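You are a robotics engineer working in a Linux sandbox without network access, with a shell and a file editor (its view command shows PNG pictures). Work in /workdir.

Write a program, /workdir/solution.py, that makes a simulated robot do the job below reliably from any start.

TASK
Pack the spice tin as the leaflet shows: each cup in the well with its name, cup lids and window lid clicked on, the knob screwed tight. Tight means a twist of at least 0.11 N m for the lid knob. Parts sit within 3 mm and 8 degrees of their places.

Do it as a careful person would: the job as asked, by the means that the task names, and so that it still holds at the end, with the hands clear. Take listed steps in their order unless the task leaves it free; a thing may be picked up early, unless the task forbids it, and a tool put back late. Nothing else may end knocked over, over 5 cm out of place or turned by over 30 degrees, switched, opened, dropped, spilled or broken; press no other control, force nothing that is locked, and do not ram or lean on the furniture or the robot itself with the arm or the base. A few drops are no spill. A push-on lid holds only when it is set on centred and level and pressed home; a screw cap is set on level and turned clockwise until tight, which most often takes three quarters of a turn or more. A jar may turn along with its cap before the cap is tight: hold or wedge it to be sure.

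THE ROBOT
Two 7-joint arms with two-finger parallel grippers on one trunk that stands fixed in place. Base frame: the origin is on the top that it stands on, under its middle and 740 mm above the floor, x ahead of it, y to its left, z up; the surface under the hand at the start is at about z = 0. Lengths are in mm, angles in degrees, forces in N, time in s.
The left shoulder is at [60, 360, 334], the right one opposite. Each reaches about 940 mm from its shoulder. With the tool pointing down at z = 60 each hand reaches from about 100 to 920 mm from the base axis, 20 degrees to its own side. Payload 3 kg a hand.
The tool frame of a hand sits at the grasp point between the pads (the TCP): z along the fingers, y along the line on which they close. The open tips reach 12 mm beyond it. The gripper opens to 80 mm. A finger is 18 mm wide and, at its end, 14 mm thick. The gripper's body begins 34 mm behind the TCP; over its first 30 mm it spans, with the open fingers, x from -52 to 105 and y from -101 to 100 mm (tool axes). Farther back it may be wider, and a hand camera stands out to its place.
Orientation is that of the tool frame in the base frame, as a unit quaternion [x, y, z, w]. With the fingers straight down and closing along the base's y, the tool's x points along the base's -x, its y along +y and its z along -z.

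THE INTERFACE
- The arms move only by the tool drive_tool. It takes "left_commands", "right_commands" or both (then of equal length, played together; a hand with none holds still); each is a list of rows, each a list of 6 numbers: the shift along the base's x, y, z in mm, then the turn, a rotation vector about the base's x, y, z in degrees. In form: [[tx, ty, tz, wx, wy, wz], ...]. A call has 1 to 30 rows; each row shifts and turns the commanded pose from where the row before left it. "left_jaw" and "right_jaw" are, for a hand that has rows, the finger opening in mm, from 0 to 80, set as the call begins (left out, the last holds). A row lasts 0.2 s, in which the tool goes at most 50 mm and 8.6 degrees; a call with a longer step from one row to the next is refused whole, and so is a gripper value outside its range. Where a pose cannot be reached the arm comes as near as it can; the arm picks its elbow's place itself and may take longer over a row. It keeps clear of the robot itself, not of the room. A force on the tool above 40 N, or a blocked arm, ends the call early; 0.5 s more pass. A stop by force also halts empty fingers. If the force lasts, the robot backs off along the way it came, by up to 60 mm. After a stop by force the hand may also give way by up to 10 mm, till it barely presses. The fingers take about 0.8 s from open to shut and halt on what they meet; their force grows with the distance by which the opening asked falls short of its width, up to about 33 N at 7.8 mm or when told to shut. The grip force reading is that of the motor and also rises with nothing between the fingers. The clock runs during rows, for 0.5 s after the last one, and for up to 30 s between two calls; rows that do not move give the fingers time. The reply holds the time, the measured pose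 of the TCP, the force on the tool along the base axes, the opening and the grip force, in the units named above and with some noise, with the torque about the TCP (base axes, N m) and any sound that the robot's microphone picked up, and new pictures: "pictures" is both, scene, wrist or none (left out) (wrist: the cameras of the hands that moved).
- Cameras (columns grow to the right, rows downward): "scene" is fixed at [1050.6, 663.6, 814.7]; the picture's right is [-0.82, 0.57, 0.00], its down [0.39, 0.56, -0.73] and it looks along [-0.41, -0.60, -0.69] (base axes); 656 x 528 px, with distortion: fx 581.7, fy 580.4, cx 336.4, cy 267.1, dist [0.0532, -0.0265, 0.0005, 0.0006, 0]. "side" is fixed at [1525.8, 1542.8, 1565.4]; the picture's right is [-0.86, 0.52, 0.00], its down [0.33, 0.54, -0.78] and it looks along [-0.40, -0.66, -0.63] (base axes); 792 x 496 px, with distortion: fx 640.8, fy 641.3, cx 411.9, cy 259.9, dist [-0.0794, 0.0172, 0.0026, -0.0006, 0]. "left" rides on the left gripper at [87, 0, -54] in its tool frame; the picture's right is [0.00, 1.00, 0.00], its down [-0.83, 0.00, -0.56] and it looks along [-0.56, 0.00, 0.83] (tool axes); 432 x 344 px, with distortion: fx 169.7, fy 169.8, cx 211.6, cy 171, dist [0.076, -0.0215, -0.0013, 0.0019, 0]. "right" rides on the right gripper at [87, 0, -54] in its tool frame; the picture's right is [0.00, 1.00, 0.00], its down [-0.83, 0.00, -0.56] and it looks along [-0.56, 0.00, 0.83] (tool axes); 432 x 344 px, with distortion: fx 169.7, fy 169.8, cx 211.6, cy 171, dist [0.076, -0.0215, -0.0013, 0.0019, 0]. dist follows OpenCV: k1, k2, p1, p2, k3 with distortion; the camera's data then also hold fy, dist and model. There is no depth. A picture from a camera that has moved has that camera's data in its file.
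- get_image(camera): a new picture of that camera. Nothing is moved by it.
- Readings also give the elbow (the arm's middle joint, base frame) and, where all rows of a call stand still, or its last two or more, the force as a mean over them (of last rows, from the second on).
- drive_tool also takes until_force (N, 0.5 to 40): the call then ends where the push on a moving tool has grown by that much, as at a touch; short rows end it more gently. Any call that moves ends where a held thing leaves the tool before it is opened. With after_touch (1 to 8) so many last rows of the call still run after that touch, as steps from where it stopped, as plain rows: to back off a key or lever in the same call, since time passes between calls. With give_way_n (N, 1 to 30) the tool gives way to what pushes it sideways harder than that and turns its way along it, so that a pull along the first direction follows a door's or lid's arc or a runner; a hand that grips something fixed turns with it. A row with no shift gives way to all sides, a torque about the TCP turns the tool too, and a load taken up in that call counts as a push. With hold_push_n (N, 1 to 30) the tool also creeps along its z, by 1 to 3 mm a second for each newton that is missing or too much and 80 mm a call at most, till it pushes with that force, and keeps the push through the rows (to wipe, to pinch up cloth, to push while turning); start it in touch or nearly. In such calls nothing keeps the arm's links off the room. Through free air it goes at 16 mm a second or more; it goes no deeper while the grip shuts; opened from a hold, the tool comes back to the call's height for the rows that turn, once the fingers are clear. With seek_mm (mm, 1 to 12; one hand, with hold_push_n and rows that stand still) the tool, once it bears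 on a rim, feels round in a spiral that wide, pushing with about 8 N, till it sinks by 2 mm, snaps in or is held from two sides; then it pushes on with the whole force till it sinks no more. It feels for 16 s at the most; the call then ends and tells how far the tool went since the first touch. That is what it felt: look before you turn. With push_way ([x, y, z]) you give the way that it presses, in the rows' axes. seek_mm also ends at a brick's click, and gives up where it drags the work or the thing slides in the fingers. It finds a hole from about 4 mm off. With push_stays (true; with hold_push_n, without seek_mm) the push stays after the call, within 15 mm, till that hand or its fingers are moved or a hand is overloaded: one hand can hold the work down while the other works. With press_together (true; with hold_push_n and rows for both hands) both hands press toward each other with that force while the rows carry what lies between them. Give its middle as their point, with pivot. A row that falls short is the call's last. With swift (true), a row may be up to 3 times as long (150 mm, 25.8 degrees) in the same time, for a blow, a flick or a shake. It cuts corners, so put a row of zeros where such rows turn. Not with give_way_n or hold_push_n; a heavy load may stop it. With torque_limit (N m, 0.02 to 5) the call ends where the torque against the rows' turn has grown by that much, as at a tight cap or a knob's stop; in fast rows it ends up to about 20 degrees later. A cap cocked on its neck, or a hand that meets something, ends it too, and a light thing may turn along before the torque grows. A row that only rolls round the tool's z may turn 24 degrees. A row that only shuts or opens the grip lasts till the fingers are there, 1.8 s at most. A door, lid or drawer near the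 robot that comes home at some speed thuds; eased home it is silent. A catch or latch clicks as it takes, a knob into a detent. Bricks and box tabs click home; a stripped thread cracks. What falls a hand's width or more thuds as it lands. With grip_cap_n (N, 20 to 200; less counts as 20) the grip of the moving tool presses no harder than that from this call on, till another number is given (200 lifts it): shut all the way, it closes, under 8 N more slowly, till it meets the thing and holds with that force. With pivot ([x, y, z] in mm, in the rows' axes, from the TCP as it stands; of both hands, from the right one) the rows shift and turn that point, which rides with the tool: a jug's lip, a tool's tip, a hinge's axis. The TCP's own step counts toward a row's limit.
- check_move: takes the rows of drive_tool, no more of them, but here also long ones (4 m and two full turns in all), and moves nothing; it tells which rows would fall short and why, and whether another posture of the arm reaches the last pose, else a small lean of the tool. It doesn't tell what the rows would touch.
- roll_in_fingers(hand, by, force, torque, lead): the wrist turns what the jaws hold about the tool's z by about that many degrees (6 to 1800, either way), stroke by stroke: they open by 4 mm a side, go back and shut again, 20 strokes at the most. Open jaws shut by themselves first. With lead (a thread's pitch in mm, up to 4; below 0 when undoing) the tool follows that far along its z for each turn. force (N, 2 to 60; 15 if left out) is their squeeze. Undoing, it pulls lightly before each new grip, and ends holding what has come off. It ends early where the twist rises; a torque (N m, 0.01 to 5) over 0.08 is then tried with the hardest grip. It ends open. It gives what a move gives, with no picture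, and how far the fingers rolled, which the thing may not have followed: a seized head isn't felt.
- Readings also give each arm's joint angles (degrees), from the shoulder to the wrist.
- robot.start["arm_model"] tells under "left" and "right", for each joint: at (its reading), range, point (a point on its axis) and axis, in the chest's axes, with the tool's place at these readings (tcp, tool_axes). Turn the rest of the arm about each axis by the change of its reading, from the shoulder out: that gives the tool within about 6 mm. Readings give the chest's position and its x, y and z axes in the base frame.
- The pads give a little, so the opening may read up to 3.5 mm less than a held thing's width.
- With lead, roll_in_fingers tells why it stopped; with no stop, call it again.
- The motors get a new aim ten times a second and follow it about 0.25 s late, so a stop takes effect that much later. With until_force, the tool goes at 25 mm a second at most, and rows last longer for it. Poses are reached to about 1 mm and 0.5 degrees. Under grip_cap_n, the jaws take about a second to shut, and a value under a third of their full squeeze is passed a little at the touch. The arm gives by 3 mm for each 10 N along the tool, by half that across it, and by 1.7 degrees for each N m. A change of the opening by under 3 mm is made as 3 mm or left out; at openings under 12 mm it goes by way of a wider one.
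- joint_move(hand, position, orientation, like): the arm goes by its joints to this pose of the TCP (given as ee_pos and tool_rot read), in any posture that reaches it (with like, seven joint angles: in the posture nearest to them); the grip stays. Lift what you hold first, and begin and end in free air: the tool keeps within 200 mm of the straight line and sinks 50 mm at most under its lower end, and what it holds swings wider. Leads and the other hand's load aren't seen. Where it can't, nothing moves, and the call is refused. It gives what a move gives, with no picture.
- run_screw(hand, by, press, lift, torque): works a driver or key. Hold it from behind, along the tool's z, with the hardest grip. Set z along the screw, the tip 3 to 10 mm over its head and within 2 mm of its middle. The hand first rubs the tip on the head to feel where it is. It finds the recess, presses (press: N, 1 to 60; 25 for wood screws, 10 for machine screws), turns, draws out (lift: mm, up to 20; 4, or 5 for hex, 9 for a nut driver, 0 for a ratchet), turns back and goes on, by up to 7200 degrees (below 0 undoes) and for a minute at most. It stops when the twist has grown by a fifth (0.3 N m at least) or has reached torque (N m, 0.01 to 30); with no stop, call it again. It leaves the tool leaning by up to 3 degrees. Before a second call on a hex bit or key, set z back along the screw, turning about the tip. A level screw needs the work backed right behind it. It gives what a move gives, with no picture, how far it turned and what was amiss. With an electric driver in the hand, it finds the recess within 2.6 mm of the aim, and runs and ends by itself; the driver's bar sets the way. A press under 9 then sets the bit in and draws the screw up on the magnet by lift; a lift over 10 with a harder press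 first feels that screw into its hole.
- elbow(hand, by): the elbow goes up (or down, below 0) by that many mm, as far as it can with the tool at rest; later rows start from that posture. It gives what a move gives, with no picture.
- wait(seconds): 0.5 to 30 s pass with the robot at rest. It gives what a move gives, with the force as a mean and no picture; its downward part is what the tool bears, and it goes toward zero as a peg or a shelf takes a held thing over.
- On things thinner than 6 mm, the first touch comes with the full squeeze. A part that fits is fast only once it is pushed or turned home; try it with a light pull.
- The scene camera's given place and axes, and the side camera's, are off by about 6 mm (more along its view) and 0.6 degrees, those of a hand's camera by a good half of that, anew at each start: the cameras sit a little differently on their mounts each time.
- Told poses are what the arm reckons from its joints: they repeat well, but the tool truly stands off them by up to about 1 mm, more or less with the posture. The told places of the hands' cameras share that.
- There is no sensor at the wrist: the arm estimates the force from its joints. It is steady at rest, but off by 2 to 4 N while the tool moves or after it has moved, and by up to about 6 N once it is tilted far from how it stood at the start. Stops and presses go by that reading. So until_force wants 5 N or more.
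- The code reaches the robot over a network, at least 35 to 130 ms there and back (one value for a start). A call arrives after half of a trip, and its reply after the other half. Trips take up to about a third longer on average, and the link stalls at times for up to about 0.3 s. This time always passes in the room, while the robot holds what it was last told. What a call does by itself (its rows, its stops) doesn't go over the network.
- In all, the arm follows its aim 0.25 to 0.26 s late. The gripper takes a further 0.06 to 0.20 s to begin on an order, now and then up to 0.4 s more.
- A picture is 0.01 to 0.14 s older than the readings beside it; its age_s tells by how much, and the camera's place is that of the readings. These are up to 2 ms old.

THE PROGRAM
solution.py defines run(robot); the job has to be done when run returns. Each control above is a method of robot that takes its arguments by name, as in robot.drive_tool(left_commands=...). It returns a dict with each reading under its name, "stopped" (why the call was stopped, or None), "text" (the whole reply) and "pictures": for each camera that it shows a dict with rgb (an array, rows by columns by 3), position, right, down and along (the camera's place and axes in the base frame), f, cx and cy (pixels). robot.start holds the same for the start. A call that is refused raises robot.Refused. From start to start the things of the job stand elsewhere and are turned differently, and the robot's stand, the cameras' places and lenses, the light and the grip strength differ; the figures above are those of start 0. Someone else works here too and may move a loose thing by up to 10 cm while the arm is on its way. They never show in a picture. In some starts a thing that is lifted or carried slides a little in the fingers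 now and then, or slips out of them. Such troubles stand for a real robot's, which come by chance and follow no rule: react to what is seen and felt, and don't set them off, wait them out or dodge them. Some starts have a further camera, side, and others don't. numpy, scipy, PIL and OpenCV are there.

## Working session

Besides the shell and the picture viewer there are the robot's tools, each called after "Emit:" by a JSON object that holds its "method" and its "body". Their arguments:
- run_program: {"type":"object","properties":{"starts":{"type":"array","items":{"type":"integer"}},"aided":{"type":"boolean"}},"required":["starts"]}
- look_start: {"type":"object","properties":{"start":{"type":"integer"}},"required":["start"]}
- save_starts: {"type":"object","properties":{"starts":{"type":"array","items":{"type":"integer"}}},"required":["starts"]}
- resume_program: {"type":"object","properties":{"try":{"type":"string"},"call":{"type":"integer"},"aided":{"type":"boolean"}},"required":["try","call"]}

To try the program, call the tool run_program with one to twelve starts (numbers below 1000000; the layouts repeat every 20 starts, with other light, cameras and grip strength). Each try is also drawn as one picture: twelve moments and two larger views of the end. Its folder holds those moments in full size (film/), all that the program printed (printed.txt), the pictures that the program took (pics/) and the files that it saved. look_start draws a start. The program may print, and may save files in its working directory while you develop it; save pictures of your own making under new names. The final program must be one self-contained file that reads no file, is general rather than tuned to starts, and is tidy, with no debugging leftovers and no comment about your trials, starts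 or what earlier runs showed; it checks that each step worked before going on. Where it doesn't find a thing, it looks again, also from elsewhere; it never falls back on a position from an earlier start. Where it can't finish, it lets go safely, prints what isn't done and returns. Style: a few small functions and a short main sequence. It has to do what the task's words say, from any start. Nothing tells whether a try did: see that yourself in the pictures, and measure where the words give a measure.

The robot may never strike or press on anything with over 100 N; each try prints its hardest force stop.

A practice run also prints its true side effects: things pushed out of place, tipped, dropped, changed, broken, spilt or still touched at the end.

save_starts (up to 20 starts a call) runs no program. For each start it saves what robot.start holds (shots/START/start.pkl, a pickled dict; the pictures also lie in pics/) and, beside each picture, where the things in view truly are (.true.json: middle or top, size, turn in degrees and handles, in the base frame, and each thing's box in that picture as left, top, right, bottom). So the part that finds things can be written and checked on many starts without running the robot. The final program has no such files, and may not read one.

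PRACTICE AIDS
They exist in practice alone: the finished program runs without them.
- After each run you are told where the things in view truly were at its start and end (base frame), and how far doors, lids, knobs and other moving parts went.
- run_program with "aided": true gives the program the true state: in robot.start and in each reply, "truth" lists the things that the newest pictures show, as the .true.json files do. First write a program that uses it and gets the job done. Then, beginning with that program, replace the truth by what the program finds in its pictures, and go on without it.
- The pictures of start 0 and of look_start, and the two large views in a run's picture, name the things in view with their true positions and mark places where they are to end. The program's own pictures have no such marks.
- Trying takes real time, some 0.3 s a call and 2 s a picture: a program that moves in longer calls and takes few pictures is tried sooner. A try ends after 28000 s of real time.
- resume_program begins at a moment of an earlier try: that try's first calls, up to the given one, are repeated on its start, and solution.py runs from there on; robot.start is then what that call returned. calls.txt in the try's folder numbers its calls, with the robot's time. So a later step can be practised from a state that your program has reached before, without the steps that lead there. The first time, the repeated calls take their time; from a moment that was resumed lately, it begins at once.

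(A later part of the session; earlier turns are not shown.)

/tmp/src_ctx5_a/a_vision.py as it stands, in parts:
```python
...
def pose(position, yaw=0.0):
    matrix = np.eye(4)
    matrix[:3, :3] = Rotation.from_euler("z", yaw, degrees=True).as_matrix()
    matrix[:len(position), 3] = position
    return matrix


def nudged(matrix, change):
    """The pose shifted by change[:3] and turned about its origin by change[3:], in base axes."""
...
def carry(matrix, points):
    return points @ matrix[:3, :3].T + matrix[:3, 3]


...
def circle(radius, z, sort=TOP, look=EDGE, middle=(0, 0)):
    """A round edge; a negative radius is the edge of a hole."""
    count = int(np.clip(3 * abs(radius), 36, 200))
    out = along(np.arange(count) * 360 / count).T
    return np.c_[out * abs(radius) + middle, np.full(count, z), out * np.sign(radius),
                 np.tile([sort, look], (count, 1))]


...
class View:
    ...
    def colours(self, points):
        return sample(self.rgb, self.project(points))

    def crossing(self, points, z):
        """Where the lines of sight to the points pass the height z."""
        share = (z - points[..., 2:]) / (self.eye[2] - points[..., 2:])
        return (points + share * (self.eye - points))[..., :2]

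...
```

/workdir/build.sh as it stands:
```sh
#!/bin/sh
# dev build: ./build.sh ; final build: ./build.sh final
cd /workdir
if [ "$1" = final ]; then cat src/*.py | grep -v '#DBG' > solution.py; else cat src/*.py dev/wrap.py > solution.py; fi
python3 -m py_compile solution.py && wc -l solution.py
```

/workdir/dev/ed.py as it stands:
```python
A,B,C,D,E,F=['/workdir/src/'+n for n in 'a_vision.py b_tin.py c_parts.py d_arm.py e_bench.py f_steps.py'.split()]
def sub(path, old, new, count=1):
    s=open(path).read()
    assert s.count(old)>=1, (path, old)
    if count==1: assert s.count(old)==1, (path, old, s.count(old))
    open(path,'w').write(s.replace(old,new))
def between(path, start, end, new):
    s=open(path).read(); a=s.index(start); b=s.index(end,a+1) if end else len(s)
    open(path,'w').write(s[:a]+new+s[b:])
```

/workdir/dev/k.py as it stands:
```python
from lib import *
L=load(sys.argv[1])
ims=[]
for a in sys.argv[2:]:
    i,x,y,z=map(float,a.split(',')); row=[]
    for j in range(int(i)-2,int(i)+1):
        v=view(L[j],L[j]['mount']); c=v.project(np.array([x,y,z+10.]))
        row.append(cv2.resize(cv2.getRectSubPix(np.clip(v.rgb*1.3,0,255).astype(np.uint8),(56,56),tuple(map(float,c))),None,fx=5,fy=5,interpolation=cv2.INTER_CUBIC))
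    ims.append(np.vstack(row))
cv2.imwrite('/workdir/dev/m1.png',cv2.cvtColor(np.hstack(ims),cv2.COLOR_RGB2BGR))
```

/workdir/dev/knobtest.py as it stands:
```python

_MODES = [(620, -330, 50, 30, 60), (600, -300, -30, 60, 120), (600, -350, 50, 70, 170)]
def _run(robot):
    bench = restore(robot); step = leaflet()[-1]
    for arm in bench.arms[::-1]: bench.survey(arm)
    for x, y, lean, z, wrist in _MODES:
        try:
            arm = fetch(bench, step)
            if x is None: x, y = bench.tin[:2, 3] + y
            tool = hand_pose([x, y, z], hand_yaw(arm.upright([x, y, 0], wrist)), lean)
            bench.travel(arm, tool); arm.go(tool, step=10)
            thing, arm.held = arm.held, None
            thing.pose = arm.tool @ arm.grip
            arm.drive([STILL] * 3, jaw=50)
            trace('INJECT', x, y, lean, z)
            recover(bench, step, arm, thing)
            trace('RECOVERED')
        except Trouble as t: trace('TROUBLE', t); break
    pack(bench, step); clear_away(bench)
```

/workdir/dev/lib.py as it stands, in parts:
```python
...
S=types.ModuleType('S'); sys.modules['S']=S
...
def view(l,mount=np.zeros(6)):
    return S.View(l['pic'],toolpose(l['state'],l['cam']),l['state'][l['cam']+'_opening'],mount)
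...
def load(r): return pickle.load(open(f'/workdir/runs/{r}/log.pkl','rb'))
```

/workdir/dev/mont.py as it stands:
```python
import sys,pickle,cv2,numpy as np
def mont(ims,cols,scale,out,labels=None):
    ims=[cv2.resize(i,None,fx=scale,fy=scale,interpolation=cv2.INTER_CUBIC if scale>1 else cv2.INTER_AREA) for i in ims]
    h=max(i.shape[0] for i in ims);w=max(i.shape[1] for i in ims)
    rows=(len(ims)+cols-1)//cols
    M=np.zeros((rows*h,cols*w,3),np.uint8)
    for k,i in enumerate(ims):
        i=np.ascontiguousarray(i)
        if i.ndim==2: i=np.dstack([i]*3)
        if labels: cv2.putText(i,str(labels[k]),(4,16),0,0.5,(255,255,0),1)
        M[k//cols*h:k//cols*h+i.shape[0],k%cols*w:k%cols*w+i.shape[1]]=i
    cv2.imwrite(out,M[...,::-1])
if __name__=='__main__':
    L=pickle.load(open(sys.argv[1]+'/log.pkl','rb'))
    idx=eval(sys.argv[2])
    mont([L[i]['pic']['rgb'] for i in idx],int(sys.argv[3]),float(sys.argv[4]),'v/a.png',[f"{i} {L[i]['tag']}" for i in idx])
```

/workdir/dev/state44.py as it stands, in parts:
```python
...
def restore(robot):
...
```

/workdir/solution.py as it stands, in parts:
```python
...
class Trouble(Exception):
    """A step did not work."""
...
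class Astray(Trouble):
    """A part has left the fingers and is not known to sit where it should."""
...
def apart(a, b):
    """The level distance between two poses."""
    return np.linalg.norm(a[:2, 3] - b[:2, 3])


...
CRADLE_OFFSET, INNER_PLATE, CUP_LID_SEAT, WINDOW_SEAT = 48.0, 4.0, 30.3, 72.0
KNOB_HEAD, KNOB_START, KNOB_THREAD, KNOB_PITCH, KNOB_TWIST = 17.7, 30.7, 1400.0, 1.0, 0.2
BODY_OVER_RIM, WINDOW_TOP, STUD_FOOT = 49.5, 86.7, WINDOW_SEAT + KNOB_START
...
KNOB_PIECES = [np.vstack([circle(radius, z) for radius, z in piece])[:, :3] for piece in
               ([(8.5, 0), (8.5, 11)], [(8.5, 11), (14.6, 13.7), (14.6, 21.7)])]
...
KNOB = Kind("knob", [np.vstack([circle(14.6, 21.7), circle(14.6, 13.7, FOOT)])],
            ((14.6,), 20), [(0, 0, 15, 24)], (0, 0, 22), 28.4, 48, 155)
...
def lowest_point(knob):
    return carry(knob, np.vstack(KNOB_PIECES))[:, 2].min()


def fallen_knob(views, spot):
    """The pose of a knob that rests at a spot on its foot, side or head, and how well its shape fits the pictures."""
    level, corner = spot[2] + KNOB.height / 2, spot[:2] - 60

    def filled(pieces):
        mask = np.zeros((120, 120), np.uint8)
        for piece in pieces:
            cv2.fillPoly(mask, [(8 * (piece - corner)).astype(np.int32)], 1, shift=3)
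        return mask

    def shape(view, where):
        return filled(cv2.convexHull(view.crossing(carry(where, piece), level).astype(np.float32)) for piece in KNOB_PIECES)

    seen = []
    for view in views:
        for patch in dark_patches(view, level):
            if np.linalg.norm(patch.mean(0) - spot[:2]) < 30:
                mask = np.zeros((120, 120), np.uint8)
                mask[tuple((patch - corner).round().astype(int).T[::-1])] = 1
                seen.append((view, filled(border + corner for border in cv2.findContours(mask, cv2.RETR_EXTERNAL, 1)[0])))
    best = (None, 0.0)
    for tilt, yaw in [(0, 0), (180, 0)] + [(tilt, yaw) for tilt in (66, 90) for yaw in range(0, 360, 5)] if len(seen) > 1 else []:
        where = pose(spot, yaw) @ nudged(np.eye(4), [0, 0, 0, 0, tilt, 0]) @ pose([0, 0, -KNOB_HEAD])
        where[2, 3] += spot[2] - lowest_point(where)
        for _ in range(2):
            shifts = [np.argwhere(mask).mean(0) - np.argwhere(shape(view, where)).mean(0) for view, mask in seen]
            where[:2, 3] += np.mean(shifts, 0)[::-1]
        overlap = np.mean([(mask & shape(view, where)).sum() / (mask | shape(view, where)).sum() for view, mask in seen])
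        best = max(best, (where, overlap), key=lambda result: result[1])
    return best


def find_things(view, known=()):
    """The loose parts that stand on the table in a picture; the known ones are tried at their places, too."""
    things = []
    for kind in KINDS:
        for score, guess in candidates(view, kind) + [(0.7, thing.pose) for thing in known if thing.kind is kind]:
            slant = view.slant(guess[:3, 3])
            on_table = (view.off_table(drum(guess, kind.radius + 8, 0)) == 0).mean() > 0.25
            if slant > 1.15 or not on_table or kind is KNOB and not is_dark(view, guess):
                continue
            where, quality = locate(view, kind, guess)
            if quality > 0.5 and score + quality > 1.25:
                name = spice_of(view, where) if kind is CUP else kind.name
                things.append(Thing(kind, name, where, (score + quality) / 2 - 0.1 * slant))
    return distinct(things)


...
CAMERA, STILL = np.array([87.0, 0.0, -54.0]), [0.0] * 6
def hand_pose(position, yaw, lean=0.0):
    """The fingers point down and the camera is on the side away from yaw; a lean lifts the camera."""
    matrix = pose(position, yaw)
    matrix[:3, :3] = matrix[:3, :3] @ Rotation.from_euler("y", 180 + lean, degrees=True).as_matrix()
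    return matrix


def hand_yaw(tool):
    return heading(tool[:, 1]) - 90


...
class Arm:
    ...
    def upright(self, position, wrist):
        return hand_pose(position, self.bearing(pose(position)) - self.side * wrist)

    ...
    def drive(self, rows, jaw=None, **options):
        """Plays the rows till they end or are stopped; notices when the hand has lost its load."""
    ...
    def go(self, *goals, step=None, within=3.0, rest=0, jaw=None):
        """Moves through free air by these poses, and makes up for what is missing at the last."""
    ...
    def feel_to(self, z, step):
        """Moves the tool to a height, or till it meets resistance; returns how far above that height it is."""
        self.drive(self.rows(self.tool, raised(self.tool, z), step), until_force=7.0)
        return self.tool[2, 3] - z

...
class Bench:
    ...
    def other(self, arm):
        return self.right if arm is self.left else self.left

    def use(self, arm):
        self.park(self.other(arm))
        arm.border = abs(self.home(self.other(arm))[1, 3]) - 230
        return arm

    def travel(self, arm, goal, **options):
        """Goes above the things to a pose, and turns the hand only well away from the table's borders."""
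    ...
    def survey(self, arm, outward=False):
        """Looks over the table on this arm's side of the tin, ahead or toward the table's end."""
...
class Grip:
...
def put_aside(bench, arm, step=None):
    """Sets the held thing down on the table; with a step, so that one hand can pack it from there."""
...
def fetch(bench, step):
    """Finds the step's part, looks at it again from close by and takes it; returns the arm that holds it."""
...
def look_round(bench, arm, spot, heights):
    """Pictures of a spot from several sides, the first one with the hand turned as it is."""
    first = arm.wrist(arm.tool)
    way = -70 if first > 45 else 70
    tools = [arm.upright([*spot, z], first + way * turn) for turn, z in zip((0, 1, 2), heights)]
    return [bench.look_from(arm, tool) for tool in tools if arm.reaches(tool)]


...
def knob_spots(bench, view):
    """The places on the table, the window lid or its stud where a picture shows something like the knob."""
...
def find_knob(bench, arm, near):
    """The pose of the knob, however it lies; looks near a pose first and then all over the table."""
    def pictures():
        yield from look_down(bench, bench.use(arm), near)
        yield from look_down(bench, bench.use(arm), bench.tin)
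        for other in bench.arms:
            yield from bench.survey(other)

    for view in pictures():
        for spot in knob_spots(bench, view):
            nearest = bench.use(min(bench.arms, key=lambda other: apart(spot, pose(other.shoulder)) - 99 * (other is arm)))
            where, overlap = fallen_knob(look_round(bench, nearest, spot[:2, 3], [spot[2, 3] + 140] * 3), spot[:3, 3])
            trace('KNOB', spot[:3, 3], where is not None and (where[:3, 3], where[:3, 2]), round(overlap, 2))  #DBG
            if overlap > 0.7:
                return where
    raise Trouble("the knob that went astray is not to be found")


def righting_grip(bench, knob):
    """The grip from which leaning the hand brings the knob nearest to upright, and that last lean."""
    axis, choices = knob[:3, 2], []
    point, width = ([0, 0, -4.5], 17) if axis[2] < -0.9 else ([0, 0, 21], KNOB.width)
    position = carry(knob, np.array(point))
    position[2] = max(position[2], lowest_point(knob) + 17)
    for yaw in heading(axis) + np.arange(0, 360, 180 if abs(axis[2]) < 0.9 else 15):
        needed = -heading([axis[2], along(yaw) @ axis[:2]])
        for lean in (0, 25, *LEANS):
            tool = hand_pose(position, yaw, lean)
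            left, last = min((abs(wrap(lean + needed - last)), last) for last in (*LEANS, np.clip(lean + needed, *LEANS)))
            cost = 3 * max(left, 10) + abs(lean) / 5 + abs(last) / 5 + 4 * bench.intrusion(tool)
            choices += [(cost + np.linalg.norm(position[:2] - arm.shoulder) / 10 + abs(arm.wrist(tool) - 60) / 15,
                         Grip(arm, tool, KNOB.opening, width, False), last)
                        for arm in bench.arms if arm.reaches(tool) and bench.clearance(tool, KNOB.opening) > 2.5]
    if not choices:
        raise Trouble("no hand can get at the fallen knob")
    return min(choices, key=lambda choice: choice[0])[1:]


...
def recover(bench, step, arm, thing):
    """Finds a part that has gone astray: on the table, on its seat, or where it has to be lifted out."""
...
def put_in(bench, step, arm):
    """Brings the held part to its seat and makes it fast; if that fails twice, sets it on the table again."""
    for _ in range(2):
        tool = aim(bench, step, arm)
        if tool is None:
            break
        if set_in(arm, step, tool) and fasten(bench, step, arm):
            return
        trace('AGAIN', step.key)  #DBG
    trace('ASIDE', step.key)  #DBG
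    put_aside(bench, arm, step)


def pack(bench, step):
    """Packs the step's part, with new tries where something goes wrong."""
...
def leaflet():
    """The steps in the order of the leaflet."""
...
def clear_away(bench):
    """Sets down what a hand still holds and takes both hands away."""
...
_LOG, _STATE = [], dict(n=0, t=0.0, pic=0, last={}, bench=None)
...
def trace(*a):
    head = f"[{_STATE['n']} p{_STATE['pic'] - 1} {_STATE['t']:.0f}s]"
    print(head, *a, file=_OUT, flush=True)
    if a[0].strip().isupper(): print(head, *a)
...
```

View /workdir/dev/m1.png

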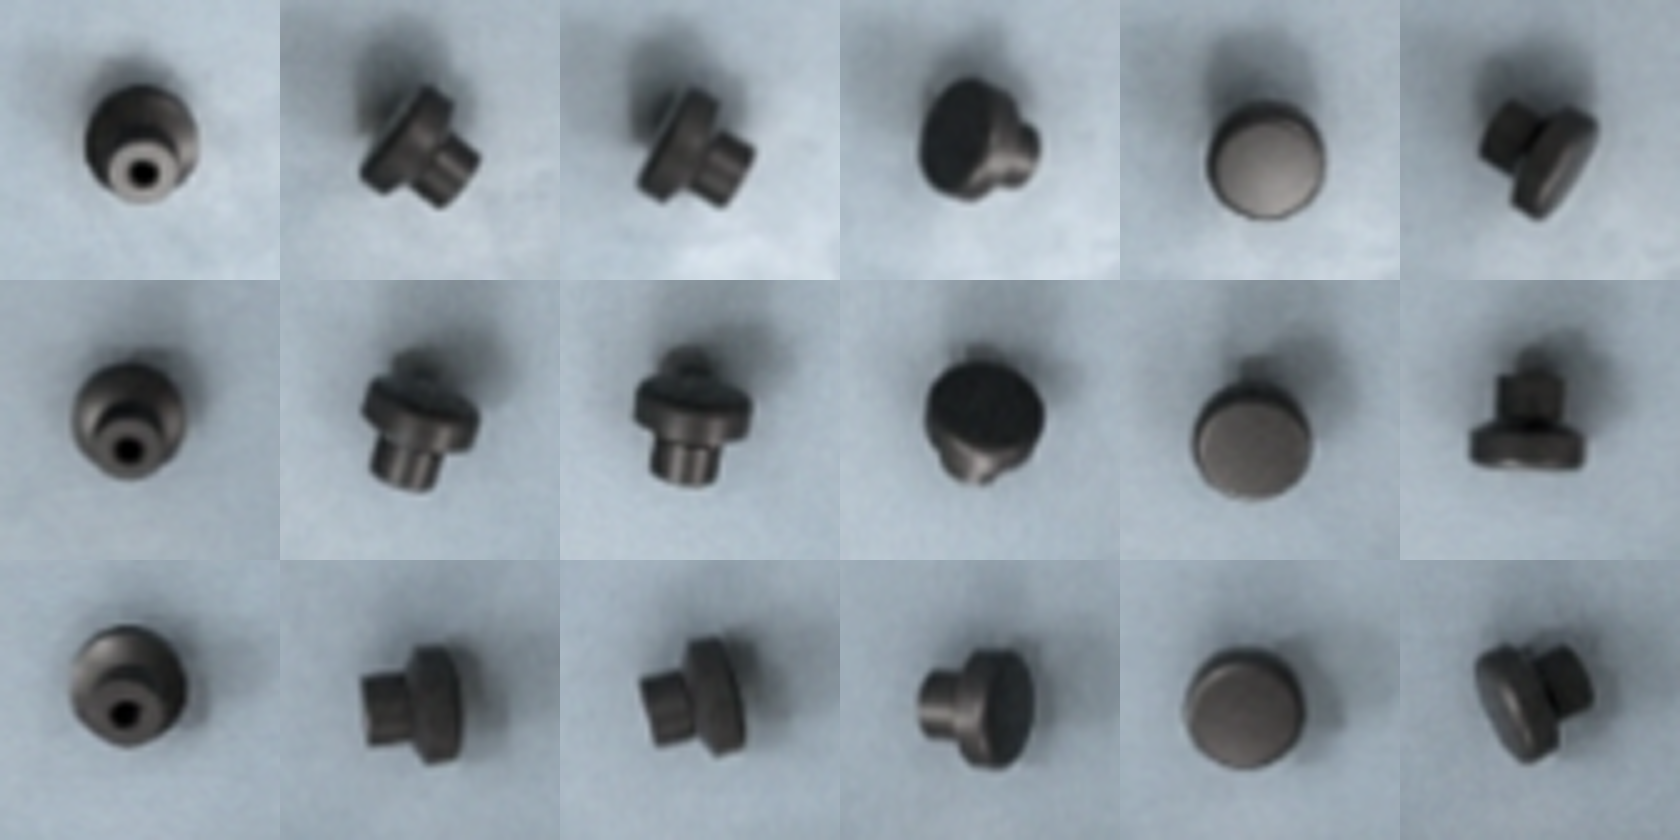

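```bash
cd /workdir && cat > dev/t.py <<'EOF'
from lib import *
L=load('030_start44')
sets=[(15,633,-301),(19,610,-300),(23,595,-320),(27,580,-310),(31,578,-308),(35,578,-308)]
def pieces(prof): return [np.vstack([S.circle(r,z) for r,z in p])[:,:3] for p in prof]
def est(views,spot,P,lo=0.5,s1=1.5,s2=4,tilts=(66,90),ystep=10):
    level=spot[2]+12; ticks=np.arange(-45,45,0.5)
    grid=np.dstack(np.meshgrid(spot[0]+ticks,spot[1]+ticks)+(np.full((180,180),level),))
    sharp=lambda im: cv2.GaussianBlur(im,(0,0),s1)-cv2.GaussianBlur(im,(0,0),s2)
    pics=[]
    for v in views:
        g=v.colours(grid).mean(-1); pics.append(sharp(-np.log(np.maximum(g/np.median(g),lo))))
    res={}
    for tilt,yaw in [(0,0),(180,0)]+[(t,y) for t in tilts for y in range(0,360,ystep)]:
        W=S.pose(spot,yaw)@S.nudged(np.eye(4),[0,0,0,0,tilt,0])@S.pose([0,0,-14]); W[2,3]+=spot[2]-S.carry(W,np.vstack(P))[:,2].min()
        m=0
        for v,pic in zip(views,pics):
            mask=np.zeros((100,100),np.uint8)
            for p in P:
                h=cv2.convexHull((16*(v.crossing(S.carry(W,p),level)-spot[:2]+25)).astype(np.int32)); cv2.fillConvexPoly(mask,h,255,cv2.LINE_AA,3)
            m=m+cv2.matchTemplate(pic,sharp(mask.astype(np.float32)),cv2.TM_CCORR_NORMED)/len(views)
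        _,q,_,loc=cv2.minMaxLoc(m)
        res[tilt]=max(res.get(tilt,(0,)),(round(q,3),yaw,tuple((S.carry(W,np.array([0,0,17.7]))[:2]+np.array(loc)/2-20).round(1).tolist())))
    return res
if __name__=='__main__':
  for prof in ([[(8.5,0),(8.5,11)],[(8.5,11),(14.6,13.7),(14.6,21.7)]],[[(8.5,0),(8.5,11)],[(8.5,11),(14.5,14.5),(14.5,21),(12,23.5)]],[[(8.5,0),(8.5,11)],[(8.5,11),(14.2,15),(14.2,22),(12,24)]]):
   for lo in (0.6,0.45):
    print(prof,lo)
    for i,x,y in sets:
        V=[view(L[j],L[j]['mount']) for j in range(i-2,i+1)]
        t0=time.time(); print('  ',i,est(V,np.array([x,y,0.]),pieces(prof),lo),round(time.time()-t0,1))
EOF
python3 dev/t.py
```

```text
[[(8.5, 0), (8.5, 11)], [(8.5, 11), (14.6, 13.7), (14.6, 21.7)]] 0.6
   15 {0: (0.226, 0, (634.5, -305.5)), 180: (0.506, 0, (636.5, -299.5)), 66: (0.312, 260, (634.4, -305.8)), 90: (0.215, 290, (640.8, -307.5))} 0.3
   19 {0: (0.312, 0, (611.0, -301.0)), 180: (0.155, 0, (603.0, -303.5)), 66: (0.282, 250, (608.3, -304.2)), 90: (0.615, 240, (608.6, -304.2))} 0.3
   23 {0: (0.281, 0, (597.0, -322.5)), 180: (0.156, 0, (590.5, -325.0)), 66: (0.262, 240, (595.3, -325.4)), 90: (0.573, 250, (595.2, -326.0))} 0.3
   27 {0: (0.249, 0, (577.5, -314.5)), 180: (0.216, 0, (580.0, -307.0)), 66: (0.609, 240, (577.8, -312.9)), 90: (0.3, 110, (578.2, -307.0))} 0.3
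   31 {0: (0.719, 0, (581.0, -306.0)), 180: (0.177, 0, (575.5, -301.0)), 66: (0.293, 250, (581.3, -303.7)), 90: (0.278, 140, (577.7, -302.6))} 0.3
   35 {0: (0.183, 0, (583.5, -300.5)), 180: (0.167, 0, (578.0, -307.5)), 66: (0.624, 70, (582.7, -303.3)), 90: (0.321, 200, (577.0, -309.3))} 0.3
[[(8.5, 0), (8.5, 11)], [(8.5, 11), (14.6, 13.7), (14.6, 21.7)]] 0.45
   15 {0: (0.217, 0, (634.0, -306.0)), 180: (0.614, 0, (636.0, -300.0)), 66: (0.342, 270, (634.5, -305.9)), 90: (0.272, 280, (636.1, -309.1))} 0.3
   19 {0: (0.29, 0, (610.5, -301.5)), 180: (0.18, 0, (609.5, -300.0)), 66: (0.318, 250, (607.8, -305.2)), 90: (0.653, 240, (608.2, -304.2))} 0.3
   23 {0: (0.266, 0, (597.0, -323.0)), 180: (0.174, 0, (596.5, -320.5)), 66: (0.31, 260, (594.4, -326.8)), 90: (0.611, 250, (595.2, -326.5))} 0.3
   27 {0: (0.285, 0, (577.5, -314.5)), 180: (0.245, 0, (579.5, -308.0)), 66: (0.723, 240, (577.3, -313.4)), 90: (0.337, 110, (578.2, -307.0))} 0.3
   31 {0: (0.78, 0, (581.0, -306.0)), 180: (0.175, 0, (576.0, -302.0)), 66: (0.333, 290, (581.2, -307.7)), 90: (0.331, 350, (585.1, -306.1))} 0.3
   35 {0: (0.215, 0, (583.5, -300.0)), 180: (0.24, 0, (577.0, -307.5)), 66: (0.709, 70, (582.7, -303.8)), 90: (0.386, 80, (582.1, -303.9))} 0.3
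[[(8.5, 0), (8.5, 11)], [(8.5, 11), (14.5, 14.5), (14.5, 21), (12, 23.5)]] 0.6
   15 {0: (0.235, 0, (634.5, -305.5)), 180: (0.554, 0, (636.5, -300.0)), 66: (0.286, 260, (634.4, -305.8)), 90: (0.227, 30, (638.7, -301.6))} 0.4
   19 {0: (0.317, 0, (610.5, -300.5)), 180: (0.14, 0, (603.5, -304.0)), 66: (0.312, 350, (614.3, -300.1)), 90: (0.624, 240, (608.6, -303.7))} 0.4
   23 {0: (0.289, 0, (597.0, -322.0)), 180: (0.139, 0, (597.5, -320.0)), 66: (0.299, 0, (600.9, -321.0)), 90: (0.562, 250, (595.2, -326.0))} 0.3
   27 {0: (0.285, 0, (578.5, -312.0)), 180: (0.233, 0, (580.0, -307.5)), 66: (0.569, 240, (577.8, -312.9)), 90: (0.319, 310, (580.4, -317.8))} 0.3
   31 {0: (0.692, 0, (581.0, -305.5)), 180: (0.171, 0, (576.5, -301.5)), 66: (0.271, 300, (583.2, -306.9)), 90: (0.35, 130, (577.6, -301.7))} 0.3
   35 {0: (0.19, 0, (583.0, -301.5)), 180: (0.175, 0, (577.5, -307.5)), 66: (0.607, 70, (582.2, -304.3)), 90: (0.337, 70, (581.8, -305.0))} 0.4
[[(8.5, 0), (8.5, 11)], [(8.5, 11), (14.5, 14.5), (14.5, 21), (12, 23.5)]] 0.45
   15 {0: (0.25, 0, (640.5, -303.5)), 180: (0.636, 0, (636.0, -300.0)), 66: (0.323, 270, (634.5, -305.9)), 90: (0.252, 280, (636.1, -308.6))} 0.3
   19 {0: (0.293, 0, (610.5, -301.0)), 180: (0.156, 0, (609.0, -300.5)), 66: (0.339, 250, (607.8, -305.2)), 90: (0.676, 240, (608.6, -304.2))} 0.3
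   23 {0: (0.272, 0, (597.0, -323.0)), 180: (0.153, 0, (597.0, -320.0)), 66: (0.339, 120, (595.3, -318.6)), 90: (0.59, 250, (595.2, -326.0))} 0.3
   27 {0: (0.31, 0, (577.5, -314.0)), 180: (0.264, 0, (579.5, -308.5)), 66: (0.689, 240, (577.3, -313.4)), 90: (0.374, 310, (580.4, -317.8))} 0.3
   31 {0: (0.776, 0, (581.0, -306.0)), 180: (0.165, 0, (576.5, -302.5)), 66: (0.292, 300, (582.7, -307.4)), 90: (0.4, 130, (577.6, -301.7))} 0.3
   35 {0: (0.221, 0, (583.5, -300.5)), 180: (0.248, 0, (577.0, -308.0)), 66: (0.68, 70, (582.2, -304.3)), 90: (0.409, 70, (581.8, -305.0))} 0.4
[[(8.5, 0), (8.5, 11)], [(8.5, 11), (14.2, 15), (14.2, 22), (12, 24)]] 0.6
   15 {0: (0.238, 0, (634.5, -305.5)), 180: (0.502, 0, (636.5, -300.0)), 66: (0.256, 260, (634.9, -305.8)), 90: (0.234, 30, (638.2, -301.6))} 0.4
   19 {0: (0.309, 0, (611.0, -300.5)), 180: (0.148, 0, (614.0, -297.0)), 66: (0.325, 350, (613.8, -300.1)), 90: (0.581, 240, (608.6, -303.7))} 0.4
   23 {0: (0.272, 0, (597.0, -322.5)), 180: (0.168, 0, (599.5, -319.0)), 66: (0.314, 0, (600.4, -321.0)), 90: (0.52, 250, (595.7, -326.0))} 0.3
   27 {0: (0.246, 0, (578.0, -313.0)), 180: (0.219, 0, (580.0, -307.0)), 66: (0.508, 240, (577.8, -312.4)), 90: (0.32, 310, (580.4, -317.3))} 0.4
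   31 {0: (0.651, 0, (581.0, -305.5)), 180: (0.181, 0, (577.5, -301.0)), 66: (0.266, 310, (583.7, -306.1)), 90: (0.357, 130, (577.6, -301.7))} 0.4
   35 {0: (0.171, 0, (583.5, -301.5)), 180: (0.175, 0, (577.5, -307.0)), 66: (0.59, 70, (582.2, -304.8)), 90: (0.363, 190, (576.9, -308.6))} 0.4
[[(8.5, 0), (8.5, 11)], [(8.5, 11), (14.2, 15), (14.2, 22), (12, 24)]] 0.45
   15 {0: (0.263, 0, (640.5, -303.5)), 180: (0.574, 0, (636.5, -300.0)), 66: (0.298, 270, (634.5, -305.4)), 90: (0.25, 30, (638.2, -302.2))} 0.4
   19 {0: (0.274, 0, (611.0, -301.0)), 180: (0.139, 0, (607.0, -302.0)), 66: (0.353, 250, (607.8, -304.7)), 90: (0.645, 240, (608.6, -303.7))} 0.3
   23 {0: (0.249, 0, (597.0, -323.0)), 180: (0.154, 0, (597.5, -319.5)), 66: (0.344, 260, (594.4, -326.8)), 90: (0.552, 250, (595.2, -326.0))} 0.3
   27 {0: (0.288, 0, (577.5, -314.5)), 180: (0.228, 0, (579.5, -308.0)), 66: (0.648, 240, (577.8, -312.9)), 90: (0.367, 310, (580.4, -317.3))} 0.4
   31 {0: (0.737, 0, (581.0, -306.0)), 180: (0.152, 0, (577.0, -302.0)), 66: (0.287, 250, (578.8, -309.2)), 90: (0.399, 140, (577.2, -302.6))} 0.4
   35 {0: (0.204, 0, (583.5, -301.0)), 180: (0.248, 0, (577.0, -308.0)), 66: (0.654, 70, (582.2, -304.8)), 90: (0.396, 80, (581.6, -304.9))} 0.4
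```

```bash
cd /workdir/dev && python3 - <<'EOF'
from ed import *
between(C,'def fallen_knob','def find_things','''def fallen_knob(views, spot):
    """The pose of a knob that rests near a spot on its foot, side or head, and how well its shape fits the pictures."""
    level, ticks = spot[2] + KNOB.height / 2, np.arange(-45, 45, 0.5)
    grid = np.dstack([*np.meshgrid(spot[0] + ticks, spot[1] + ticks), np.full((180, 180), level)])

    def sharp(image):
        return cv2.GaussianBlur(image, (0, 0), 1.5) - cv2.GaussianBlur(image, (0, 0), 4)

    def shape(view, where):
        mask = np.zeros((100, 100), np.uint8)
        for piece in KNOB_PIECES:
            corners = 16 * (view.crossing(carry(where, piece), level) - spot[:2] + 25)
            cv2.fillConvexPoly(mask, cv2.convexHull(corners.astype(np.int32)), 255, cv2.LINE_AA, 3)
        return sharp(mask.astype(np.float32))

    greys = [view.colours(grid).mean(-1) + 1 for view in views]
    darks = [sharp(-np.log(np.maximum(grey / np.median(grey), 0.4))) for grey in greys]
    fits = []
    for tilt, yaw in [(0, 0), (180, 0)] + [(tilt, yaw) for tilt in (66, 90) for yaw in range(0, 360, 6)]:
        where = pose(spot, yaw) @ nudged(np.eye(4), [0, 0, 0, 0, tilt, 0]) @ pose([0, 0, -14])
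        where[2, 3] += spot[2] - lowest_point(where)
        match = np.mean([cv2.matchTemplate(dark, shape(view, where), cv2.TM_CCORR_NORMED)
                         for view, dark in zip(views, darks)], axis=0)
        _, quality, _, corner = cv2.minMaxLoc(match)
        fits.append((nudged(where, [*(np.array(corner) / 2 - 20), 0]), quality))
    return max(fits, key=lambda result: result[1])


''')
sub(C,'KNOB_HEAD, KNOB_START, KNOB_THREAD, KNOB_PITCH, KNOB_TWIST = 17.7, 30.7','KNOB_START, KNOB_THREAD, KNOB_PITCH, KNOB_TWIST = 30.7')
between(F,'    for view in pictures():','def righting_grip','''    for view in pictures():
        for spot in knob_spots(bench, view):
            nearest = min(bench.arms, key=lambda other: apart(spot, pose(other.shoulder)) - 99 * (other is arm))
            views = look_round(bench, bench.use(nearest), spot[:2, 3], [spot[2, 3] + 130] * 3)
            where, quality = fallen_knob(views, spot[:3, 3]) if views else (None, 0)
            trace('KNOB', spot[:3, 3], where is not None and (where[:3, 3], where[:3, 2]), round(quality, 2))  #DBG
            if quality > 0.43:
                return where
    raise Trouble("the knob that went astray is not to be found")


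''')
sub(F,'''    trace('ASIDE', step.key)  #DBG
    put_aside(bench, arm, step)
''','''    trace('ASIDE', step.key)  #DBG
    put_aside(bench, arm, step)
    if step.kind is KNOB:
        raise Astray(arm, bench.things[-1])
''')
EOF
cd /workdir && sed -i 's/^_MODES = .*/_MODES = [(620, -330, 50, 30, 60), (600, -300, -30, 60, 120), (600, -350, 50, 70, 170), (None, np.array([50, 20]), 0, 125, 30), (None, np.array([-30, -40]), 40, 135, 30), (None, np.array([5, 2]), 0, 150, 30)]/' dev/knobtest.py && ./build.sh && cat dev/state44.py dev/knobtest.py >> solution.py && sed -i 's/except Trouble as t: trace(.TROUBLE., t); break/except Trouble as t: trace("TROUBLE", t); return/' solution.py
```

```text
1588 solution.py
```

Emit:
{"method": "resume_program", "body": {"try": "025_start44", "call": 635}}

```text
start 44: the program ran to its end; ended at 1233 s after 149 calls; force stops 0; side effects: none; picture: runs/031_start44/film.png
truly, at the start (base frame, mm): spice tin middle [487.0, -84.0, 41.0], turned 88.0 degrees; turmeric cup middle [665.0, -601.0, 18.0], turned 41.0 degrees; chilli cup middle [447.0, -523.0, 18.0], turned 15.0 degrees; mint cup middle [713.0, -231.0, 18.0], turned -178.0 degrees; cumin cup middle [674.0, -343.0, 18.0], turned 14.0 degrees; salt cup middle [709.0, -88.0, 18.0], turned -138.0 degrees; mustard cup middle [675.0, -459.0, 18.0], turned -13.0 degrees; rock salt cup middle [552.0, -525.0, 18.0], turned 33.0 degrees; inner lid middle [520.0, -335.0, 10.0], turned 90.0 degrees; spice scoop middle [651.0, -222.0, 7.0], turned 94.0 degrees; spice scoop middle [649.0, 20.0, 7.0], turned 97.0 degrees; cup lid middle [728.0, 12.0, 10.0], turned 106.0 degrees; cup lid middle [589.0, 413.0, 10.0], turned -68.0 degrees; cup lid middle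 [683.0, 185.0, 10.0], turned 74.0 degrees; cup lid middle [627.0, 327.0, 10.0], turned -12.0 degrees; cup lid middle [693.0, 424.0, 10.0], turned 107.0 degrees
truly, at the end (base frame, mm): spice tin middle [488.0, -85.0, 41.0], turned 88.0 degrees; turmeric cup middle [490.0, -85.0, 22.0], turned -166.0 degrees; chilli cup middle [492.0, -18.0, 22.0], turned 100.0 degrees; mint cup middle [432.0, -49.0, 22.0], turned -63.0 degrees; cumin cup middle [429.0, -115.0, 22.0], turned -162.0 degrees; salt cup middle [487.0, -151.0, 22.0], turned -92.0 degrees; mustard cup middle [545.0, -120.0, 22.0], turned -89.0 degrees; rock salt cup middle [548.0, -54.0, 22.0], turned 60.0 degrees; inner lid middle [489.0, -84.0, 68.0], turned 88.0 degrees; spice scoop middle [441.0, -81.0, 69.0], turned 87.0 degrees; spice scoop middle [536.0, -85.0, 69.0], turned 88.0 degrees; cup lid middle [548.0, -54.0, 44.0], turned -177.0 degrees; cup lid middle [432.0, -49.0, 44.0], turned 41.0 degrees; cup lid middle [490.0, -85.0, 44.0], turned 131.0 degrees; cup lid middle [487.0, -151.0, 44.0], turned -75.0 degrees; cup lid middle [429.0, -115.0, 44.0], turned -92.0 degrees
[36 p11 1034s] INJECT 620 -330 50 30
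[45 p15 1048s] KNOB [ 634.1 -311.2    0. ] (array([ 641.6, -306.7,   21.7]), array([ 0.,  0., -1.])) 0.58
[63 p19 1082s] KNOB [ 634.  -326.8    0. ] (array([ 643. , -313.7,   14.6]), array([-0.5, -0.9,  0. ])) 0.66
[81 p23 1116s] KNOB [ 622.4 -303.9    0. ] (array([ 626.9, -300.9,    0. ]), array([0., 0., 1.])) 0.8
[81 p23 1116s] RECOVERED
[96 p25 1139s] INJECT 600 -300 -30 60
[105 p29 1154s] KNOB [ 658.3 -326.1    0. ] (array([ 663.3, -324.6,   21.7]), array([ 0.,  0., -1.])) 0.63
[122 p33 1186s] KNOB [ 628.7 -302.3    0. ] (array([ 637.2, -289.7,   14.6]), array([-0.5, -0.9,  0. ])) 0.65
[140 p37 1219s] KNOB [ 616.9 -288.3    0. ] (array([ 621.9, -284.8,    0. ]), array([0., 0., 1.])) 0.79
[140 p37 1219s] RECOVERED
[149 p39 1233s] SLIP knob [ 621.8 -284.2   67.2] 
[149 p39 1233s] TROUBLE the knob has gone astray
[149 p39 1233s] END 18
```

```bash
cd /workdir && cat > dev/knobtest.py <<'EOF'

_MODES = [(None, np.array([50, 20]), 0, 125, 30), (None, np.array([-30, -40]), 40, 135, 30), (None, np.array([5, 2]), 0, 150, 30), (None, np.array([0, 0]), 0, 140, 30), (600, -350, 50, 70, 170), (500, -560, 50, 40, 100)]
def _run(robot):
    bench = restore(robot); step = leaflet()[-1]
    for arm in bench.arms[::-1]: bench.survey(arm)
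    for x, y, lean, z, wrist in _MODES:
        try:
            arm = fetch(bench, step)
            if x is None: x, y = bench.tin[:2, 3] + y
            tool = hand_pose([x, y, z], hand_yaw(arm.upright([x, y, 0], wrist)), lean)
            bench.travel(arm, tool); arm.go(tool, step=10)
            thing, arm.held = arm.held, None
            thing.pose = arm.tool @ arm.grip
            arm.drive([STILL] * 3, jaw=50)
            trace('INJECT', x, y, lean, z)
        except Astray as e: arm, thing = e.arm, e.thing
        for _ in range(3):
            try:
                recover(bench, step, arm, thing); trace('RECOVERED'); break
            except Astray as e: arm, thing = e.arm, e.thing
            except Trouble as t: trace('TROUBLE', t); return
    pack(bench, step); clear_away(bench)
EOF
./build.sh && cat dev/state44.py dev/knobtest.py >> solution.py
```

```text
1588 solution.py
```

Emit:
{"method": "resume_program", "body": {"try": "025_start44", "call": 635}}

```text
start 44: the program ran to its end; ended at 1275 s after 167 calls; force stops 0; side effects: none; picture: runs/032_start44/film.png
truly, at the start (base frame, mm): spice tin middle [487.0, -84.0, 41.0], turned 88.0 degrees; turmeric cup middle [665.0, -601.0, 18.0], turned 41.0 degrees; chilli cup middle [447.0, -523.0, 18.0], turned 15.0 degrees; mint cup middle [713.0, -231.0, 18.0], turned -178.0 degrees; cumin cup middle [674.0, -343.0, 18.0], turned 14.0 degrees; salt cup middle [709.0, -88.0, 18.0], turned -138.0 degrees; mustard cup middle [675.0, -459.0, 18.0], turned -13.0 degrees; rock salt cup middle [552.0, -525.0, 18.0], turned 33.0 degrees; inner lid middle [520.0, -335.0, 10.0], turned 90.0 degrees; spice scoop middle [651.0, -222.0, 7.0], turned 94.0 degrees; spice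 scoop middle [649.0, 20.0, 7.0], turned 97.0 degrees; cup lid middle [728.0, 12.0, 10.0], turned 106.0 degrees; cup lid middle [589.0, 413.0, 10.0], turned -68.0 degrees; cup lid middle [683.0, 185.0, 10.0], turned 74.0 degrees; cup lid middle [627.0, 327.0, 10.0], turned -12.0 degrees; cup lid middle [693.0, 424.0, 10.0], turned 107.0 degrees
truly, at the end (base frame, mm): spice tin middle [487.0, -82.0, 41.0], turned 88.0 degrees; turmeric cup middle [489.0, -83.0, 22.0], turned -166.0 degrees; chilli cup middle [491.0, -16.0, 22.0], turned 100.0 degrees; mint cup middle [431.0, -46.0, 22.0], turned -63.0 degrees; cumin cup middle [427.0, -113.0, 22.0], turned -162.0 degrees; salt cup middle [485.0, -149.0, 22.0], turned -92.0 degrees; mustard cup middle [544.0, -118.0, 22.0], turned -89.0 degrees; rock salt cup middle [547.0, -52.0, 22.0], turned 60.0 degrees; inner lid middle [488.0, -82.0, 68.0], turned 88.0 degrees; spice scoop middle [440.0, -78.0, 69.0], turned 87.0 degrees; spice scoop middle [535.0, -83.0, 69.0], turned 87.0 degrees; cup lid middle [547.0, -52.0, 44.0], turned -177.0 degrees; cup lid middle [431.0, -46.0, 44.0], turned 41.0 degrees; cup lid middle [489.0, -83.0, 44.0], turned 131.0 degrees; cup lid middle [485.0, -149.0, 44.0], turned -75.0 degrees; cup lid middle [427.0, -113.0, 44.0], turned -93.0 degrees
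[37 p11 1037s] INJECT 538.2495692225348 -63.501719686454265 0 125
[48 p16 1052s] KNOB [539.4 -63.4  86.7] (array([537.9, -64.4,  86.7]), array([0., 0., 1.])) 0.51
[67 p20 1090s] KNOB [678.3  53.    0. ] (array([681.3,  53.5,   0. ]), array([0., 0., 1.])) 0.78
[67 p20 1090s] RECOVERED
[82 p22 1118s] INJECT 458.24956922253483 -123.50171968645427 40 135
[92 p26 1134s] KNOB [ 462.  -154.5   86.7] (array([ 465. , -155. ,  108.4]), array([ 0.,  0., -1.])) 0.55
[111 p30 1175s] KNOB [ 494.4 -318.7    0. ] (array([ 484.3, -324.2,   14.6]), array([0.9, 0.5, 0. ])) 0.56
[123 p34 1196s] KNOB [ 494.6 -318.4    0. ] (array([ 484. , -324.4,   14.6]), array([0.9, 0.5, 0. ])) 0.56
[135 p38 1218s] KNOB [ 495.  -318.4    0. ] (array([ 484.4, -324.4,   14.6]), array([0.9, 0.5, 0. ])) 0.55
[150 p42 1242s] KNOB [ 494.9 -318.5    0. ] (array([ 484.2, -324.5,   14.6]), array([0.9, 0.5, 0. ])) 0.56
[164 p46 1265s] KNOB [ 495.3 -318.4    0. ] (array([ 484.2, -324.4,   14.6]), array([0.9, 0.5, 0. ])) 0.56
[167 p46 1275s] TROUBLE the knob does not stay upright
[167 p46 1275s] END 18
```

```bash
cd /workdir && sed -n 16,60p runs/032_start44/trace.txt | cut -c1-170; python3 dev/k.py 032_start44 16,538,-64,87 26,465,-155,87 30,495,-318,0 34,495,-318,0 
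```

```text
[77 p22 1108s]   take knob [680.5  53.9  22. ] short -0.5 [680.2  53.8  21.5]
[78 p22 1109s]   width 28.1
[82 p22 1118s] INJECT 458.24956922253483 -123.50171968645427 40 135
[92 p26 1134s] KNOB [ 462.  -154.5   86.7] (array([ 465. , -155. ,  108.4]), array([ 0.,  0., -1.])) 0.55
[92 p26 1134s]   right right [ 465.  -155.   112.9] yaw 30 lean 50 -30.0
[96 p26 1146s]   width 16.8
[97 p26 1148s]   aside [ 480.  -326.4   18.7]
[111 p30 1175s] KNOB [ 494.4 -318.7    0. ] (array([ 484.3, -324.2,   14.6]), array([0.9, 0.5, 0. ])) 0.56
[111 p30 1175s]   right right [ 502.4 -313.7   17. ] yaw 30 lean 50 -30.0
[123 p34 1196s] KNOB [ 494.6 -318.4    0. ] (array([ 484. , -324.4,   14.6]), array([0.9, 0.5, 0. ])) 0.56
[123 p34 1196s]   right right [ 502.2 -313.9   17. ] yaw 30 lean 50 -30.0
[135 p38 1218s] KNOB [ 495.  -318.4    0. ] (array([ 484.4, -324.4,   14.6]), array([0.9, 0.5, 0. ])) 0.55
[135 p38 1218s]   right right [ 502.6 -313.9   17. ] yaw 30 lean 50 -30.0
[150 p42 1242s] KNOB [ 494.9 -318.5    0. ] (array([ 484.2, -324.5,   14.6]), array([0.9, 0.5, 0. ])) 0.56
[150 p42 1242s]   right right [ 502.4 -314.    17. ] yaw 30 lean 50 -30.0
[164 p46 1265s] KNOB [ 495.3 -318.4    0. ] (array([ 484.2, -324.4,   14.6]), array([0.9, 0.5, 0. ])) 0.56
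[164 p46 1265s]   right right [ 502.4 -313.9   17. ] yaw 30 lean 50 -30.0
[167 p46 1275s] TROUBLE the knob does not stay upright
[167 p46 1275s] END 18 
```

View /workdir/dev/m1.png

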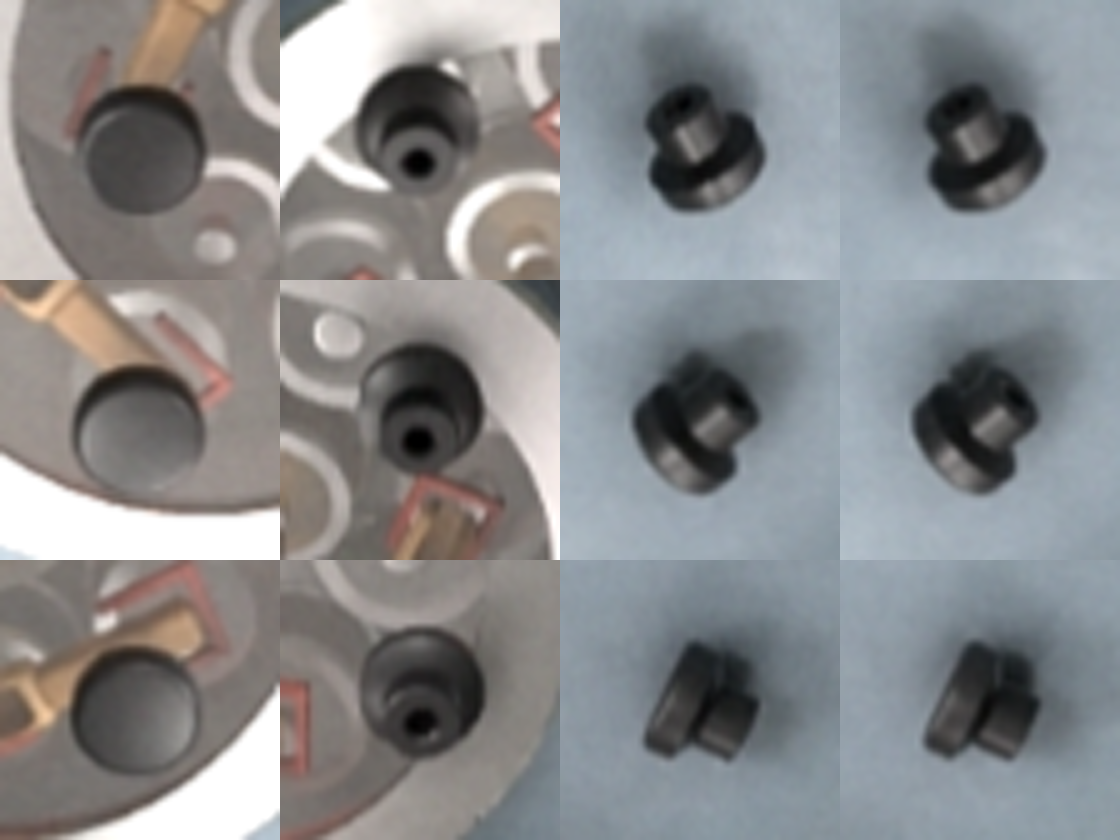

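```bash
cd /workdir && cat > dev/leantest.py <<'EOF'

def _run(robot):
    bench = restore(robot); arm = bench.use(bench.right)
    for wrist in (30, 130):
      for lean in (0, 30, 40, 45, 50, -25, -30, -35):
        tool = hand_pose([560, -330, 45], hand_yaw(arm.upright([560, -330, 0], wrist)), lean)
        bench.travel(arm, tool, jaw=48); arm.go(tool, step=14, within=0.7)
        p0 = arm.push
        arm.feel_to(8, step=3.5)
        trace('LEAN', wrist, lean, arm.tool[:3, 3], p0, arm.push, _STATE['last']['right_torque'], arm.stopped[:30])
EOF
./build.sh && cat dev/state44.py dev/leantest.py >> solution.py
```

```text
1588 solution.py
```

Emit:
{"method": "resume_program", "body": {"try": "025_start44", "call": 635}}

```text
start 44: the program ran to its end; ended at 1117 s after 78 calls; force stops 1, the hardest at 40 N; side effects: none; picture: runs/033_start44/film.png
truly, at the start (base frame, mm): spice tin middle [487.0, -84.0, 41.0], turned 88.0 degrees; turmeric cup middle [665.0, -601.0, 18.0], turned 41.0 degrees; chilli cup middle [447.0, -523.0, 18.0], turned 15.0 degrees; mint cup middle [713.0, -231.0, 18.0], turned -178.0 degrees; cumin cup middle [674.0, -343.0, 18.0], turned 14.0 degrees; salt cup middle [709.0, -88.0, 18.0], turned -138.0 degrees; mustard cup middle [675.0, -459.0, 18.0], turned -13.0 degrees; rock salt cup middle [552.0, -525.0, 18.0], turned 33.0 degrees; inner lid middle [520.0, -335.0, 10.0], turned 90.0 degrees; spice scoop middle [651.0, -222.0, 7.0], turned 94.0 degrees; spice scoop middle [649.0, 20.0, 7.0], turned 97.0 degrees; cup lid middle [728.0, 12.0, 10.0], turned 106.0 degrees; cup lid middle [589.0, 413.0, 10.0], turned -68.0 degrees; cup lid middle [683.0, 185.0, 10.0], turned 74.0 degrees; cup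 lid middle [627.0, 327.0, 10.0], turned -12.0 degrees; cup lid middle [693.0, 424.0, 10.0], turned 107.0 degrees
truly, at the end (base frame, mm): spice tin middle [488.0, -85.0, 41.0], turned 88.0 degrees; turmeric cup middle [490.0, -85.0, 22.0], turned -166.0 degrees; chilli cup middle [492.0, -18.0, 22.0], turned 100.0 degrees; mint cup middle [432.0, -49.0, 22.0], turned -63.0 degrees; cumin cup middle [429.0, -115.0, 22.0], turned -162.0 degrees; salt cup middle [487.0, -151.0, 22.0], turned -92.0 degrees; mustard cup middle [545.0, -120.0, 22.0], turned -89.0 degrees; rock salt cup middle [548.0, -54.0, 22.0], turned 60.0 degrees; inner lid middle [489.0, -84.0, 68.0], turned 88.0 degrees; spice scoop middle [441.0, -81.0, 69.0], turned 87.0 degrees; spice scoop middle [536.0, -85.0, 69.0], turned 88.0 degrees; cup lid middle [548.0, -54.0, 44.0], turned -177.0 degrees; cup lid middle [432.0, -49.0, 44.0], turned 41.0 degrees; cup lid middle [490.0, -85.0, 44.0], turned 131.0 degrees; cup lid middle [487.0, -151.0, 44.0], turned -75.0 degrees; cup lid middle [429.0, -115.0, 44.0], turned -92.0 degrees
[3 p-1 984s] LEAN 30 0 [ 560.9 -330.1   12.1] -0.7 1.2 [-0.45, -0.19, -0.1] stopped in row 11 (right hand)
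[8 p-1 993s] LEAN 30 30 [ 559.9 -329.8   14.9] -0.3 1.9 [-0.07, -0.03, -0.03] stopped in row 11 (right hand)
[13 p-1 1001s] LEAN 30 40 [ 560.2 -330.4   14.9] 0.7 0.7 [-0.16, 0.02, -0.09] stopped in row 11 (right hand)
[17 p-1 1009s] LEAN 30 45 [ 560.2 -331.    14.8] -0.6 1.7 [-0.29, 0.09, -0.33] stopped in row 11 (right hand)
[22 p-1 1017s] LEAN 30 50 [ 560.7 -329.7   14.7] -1.3 2.1 [0.04, -0.14, -0.1] stopped in row 11 (right hand)
[29 p-1 1029s] LEAN 30 -25 [ 559.7 -330.    14.7] 0.9 1.1 [-0.22, -0.02, 0.0] stopped in row 11 (right hand)
[34 p-1 1037s] LEAN 30 -30 [ 559.9 -330.6   15.2] 1.3 1.9 [-0.48, -0.27, 0.14] stopped in row 11 (right hand)
[38 p-1 1045s] LEAN 30 -35 [ 560.  -331.    15.2] 0.6 1.6 [-0.41, 0.04, 0.16] stopped in row 11 (right hand)
[45 p-1 1058s] LEAN 130 0 [ 560.4 -329.6   12.2] -0.4 1.8 [-0.43, -0.14, 0.1] stopped in row 11 (right hand)
[51 p-1 1067s] STOP stopped in row 11 (right hand): the force on the tool passed its limit at 40 N (the readings are from after the stop); the commanded pose is now the m 1, the hardest at 40 N
[51 p-1 1067s] LEAN 130 30 [ 560.  -330.3   15.1] 2.2 1.2 [-0.18, -0.19, -0.06] stopped in row 11 (right hand)
[55 p-1 1075s] LEAN 130 40 [ 560.8 -329.8   15.2] 1.0 1.8 [-0.08, -0.34, 0.1] stopped in row 11 (right hand)
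[62 p-1 1085s] LEAN 130 45 [ 560.7 -330.2   14.9] 1.9 1.6 [-0.11, -0.19, 0.01] stopped in row 11 (right hand)
[66 p-1 1093s] LEAN 130 50 [ 560.1 -330.2   14.5] 0.8 2.2 [-0.03, 0.09, 0.07] stopped in row 11 (right hand)
[70 p-1 1102s] LEAN 130 -25 [ 560.9 -329.7   15. ] -0.1 0.7 [0.01, -0.06, -0.01] stopped in row 11 (right hand)
[74 p-1 1110s] LEAN 130 -30 [ 560.  -328.9   14.9] 0.7 1.6 [-0.08, -0.1, 0.15] stopped in row 11 (right hand)
[78 p-1 1117s] LEAN 130 -35 [ 559.8 -330.3   15.1] 0.5 0.5 [-0.17, -0.07, 0.06] stopped in row 11 (right hand)
[78 p-1 1117s] END 18 1, the hardest at 40 N
```

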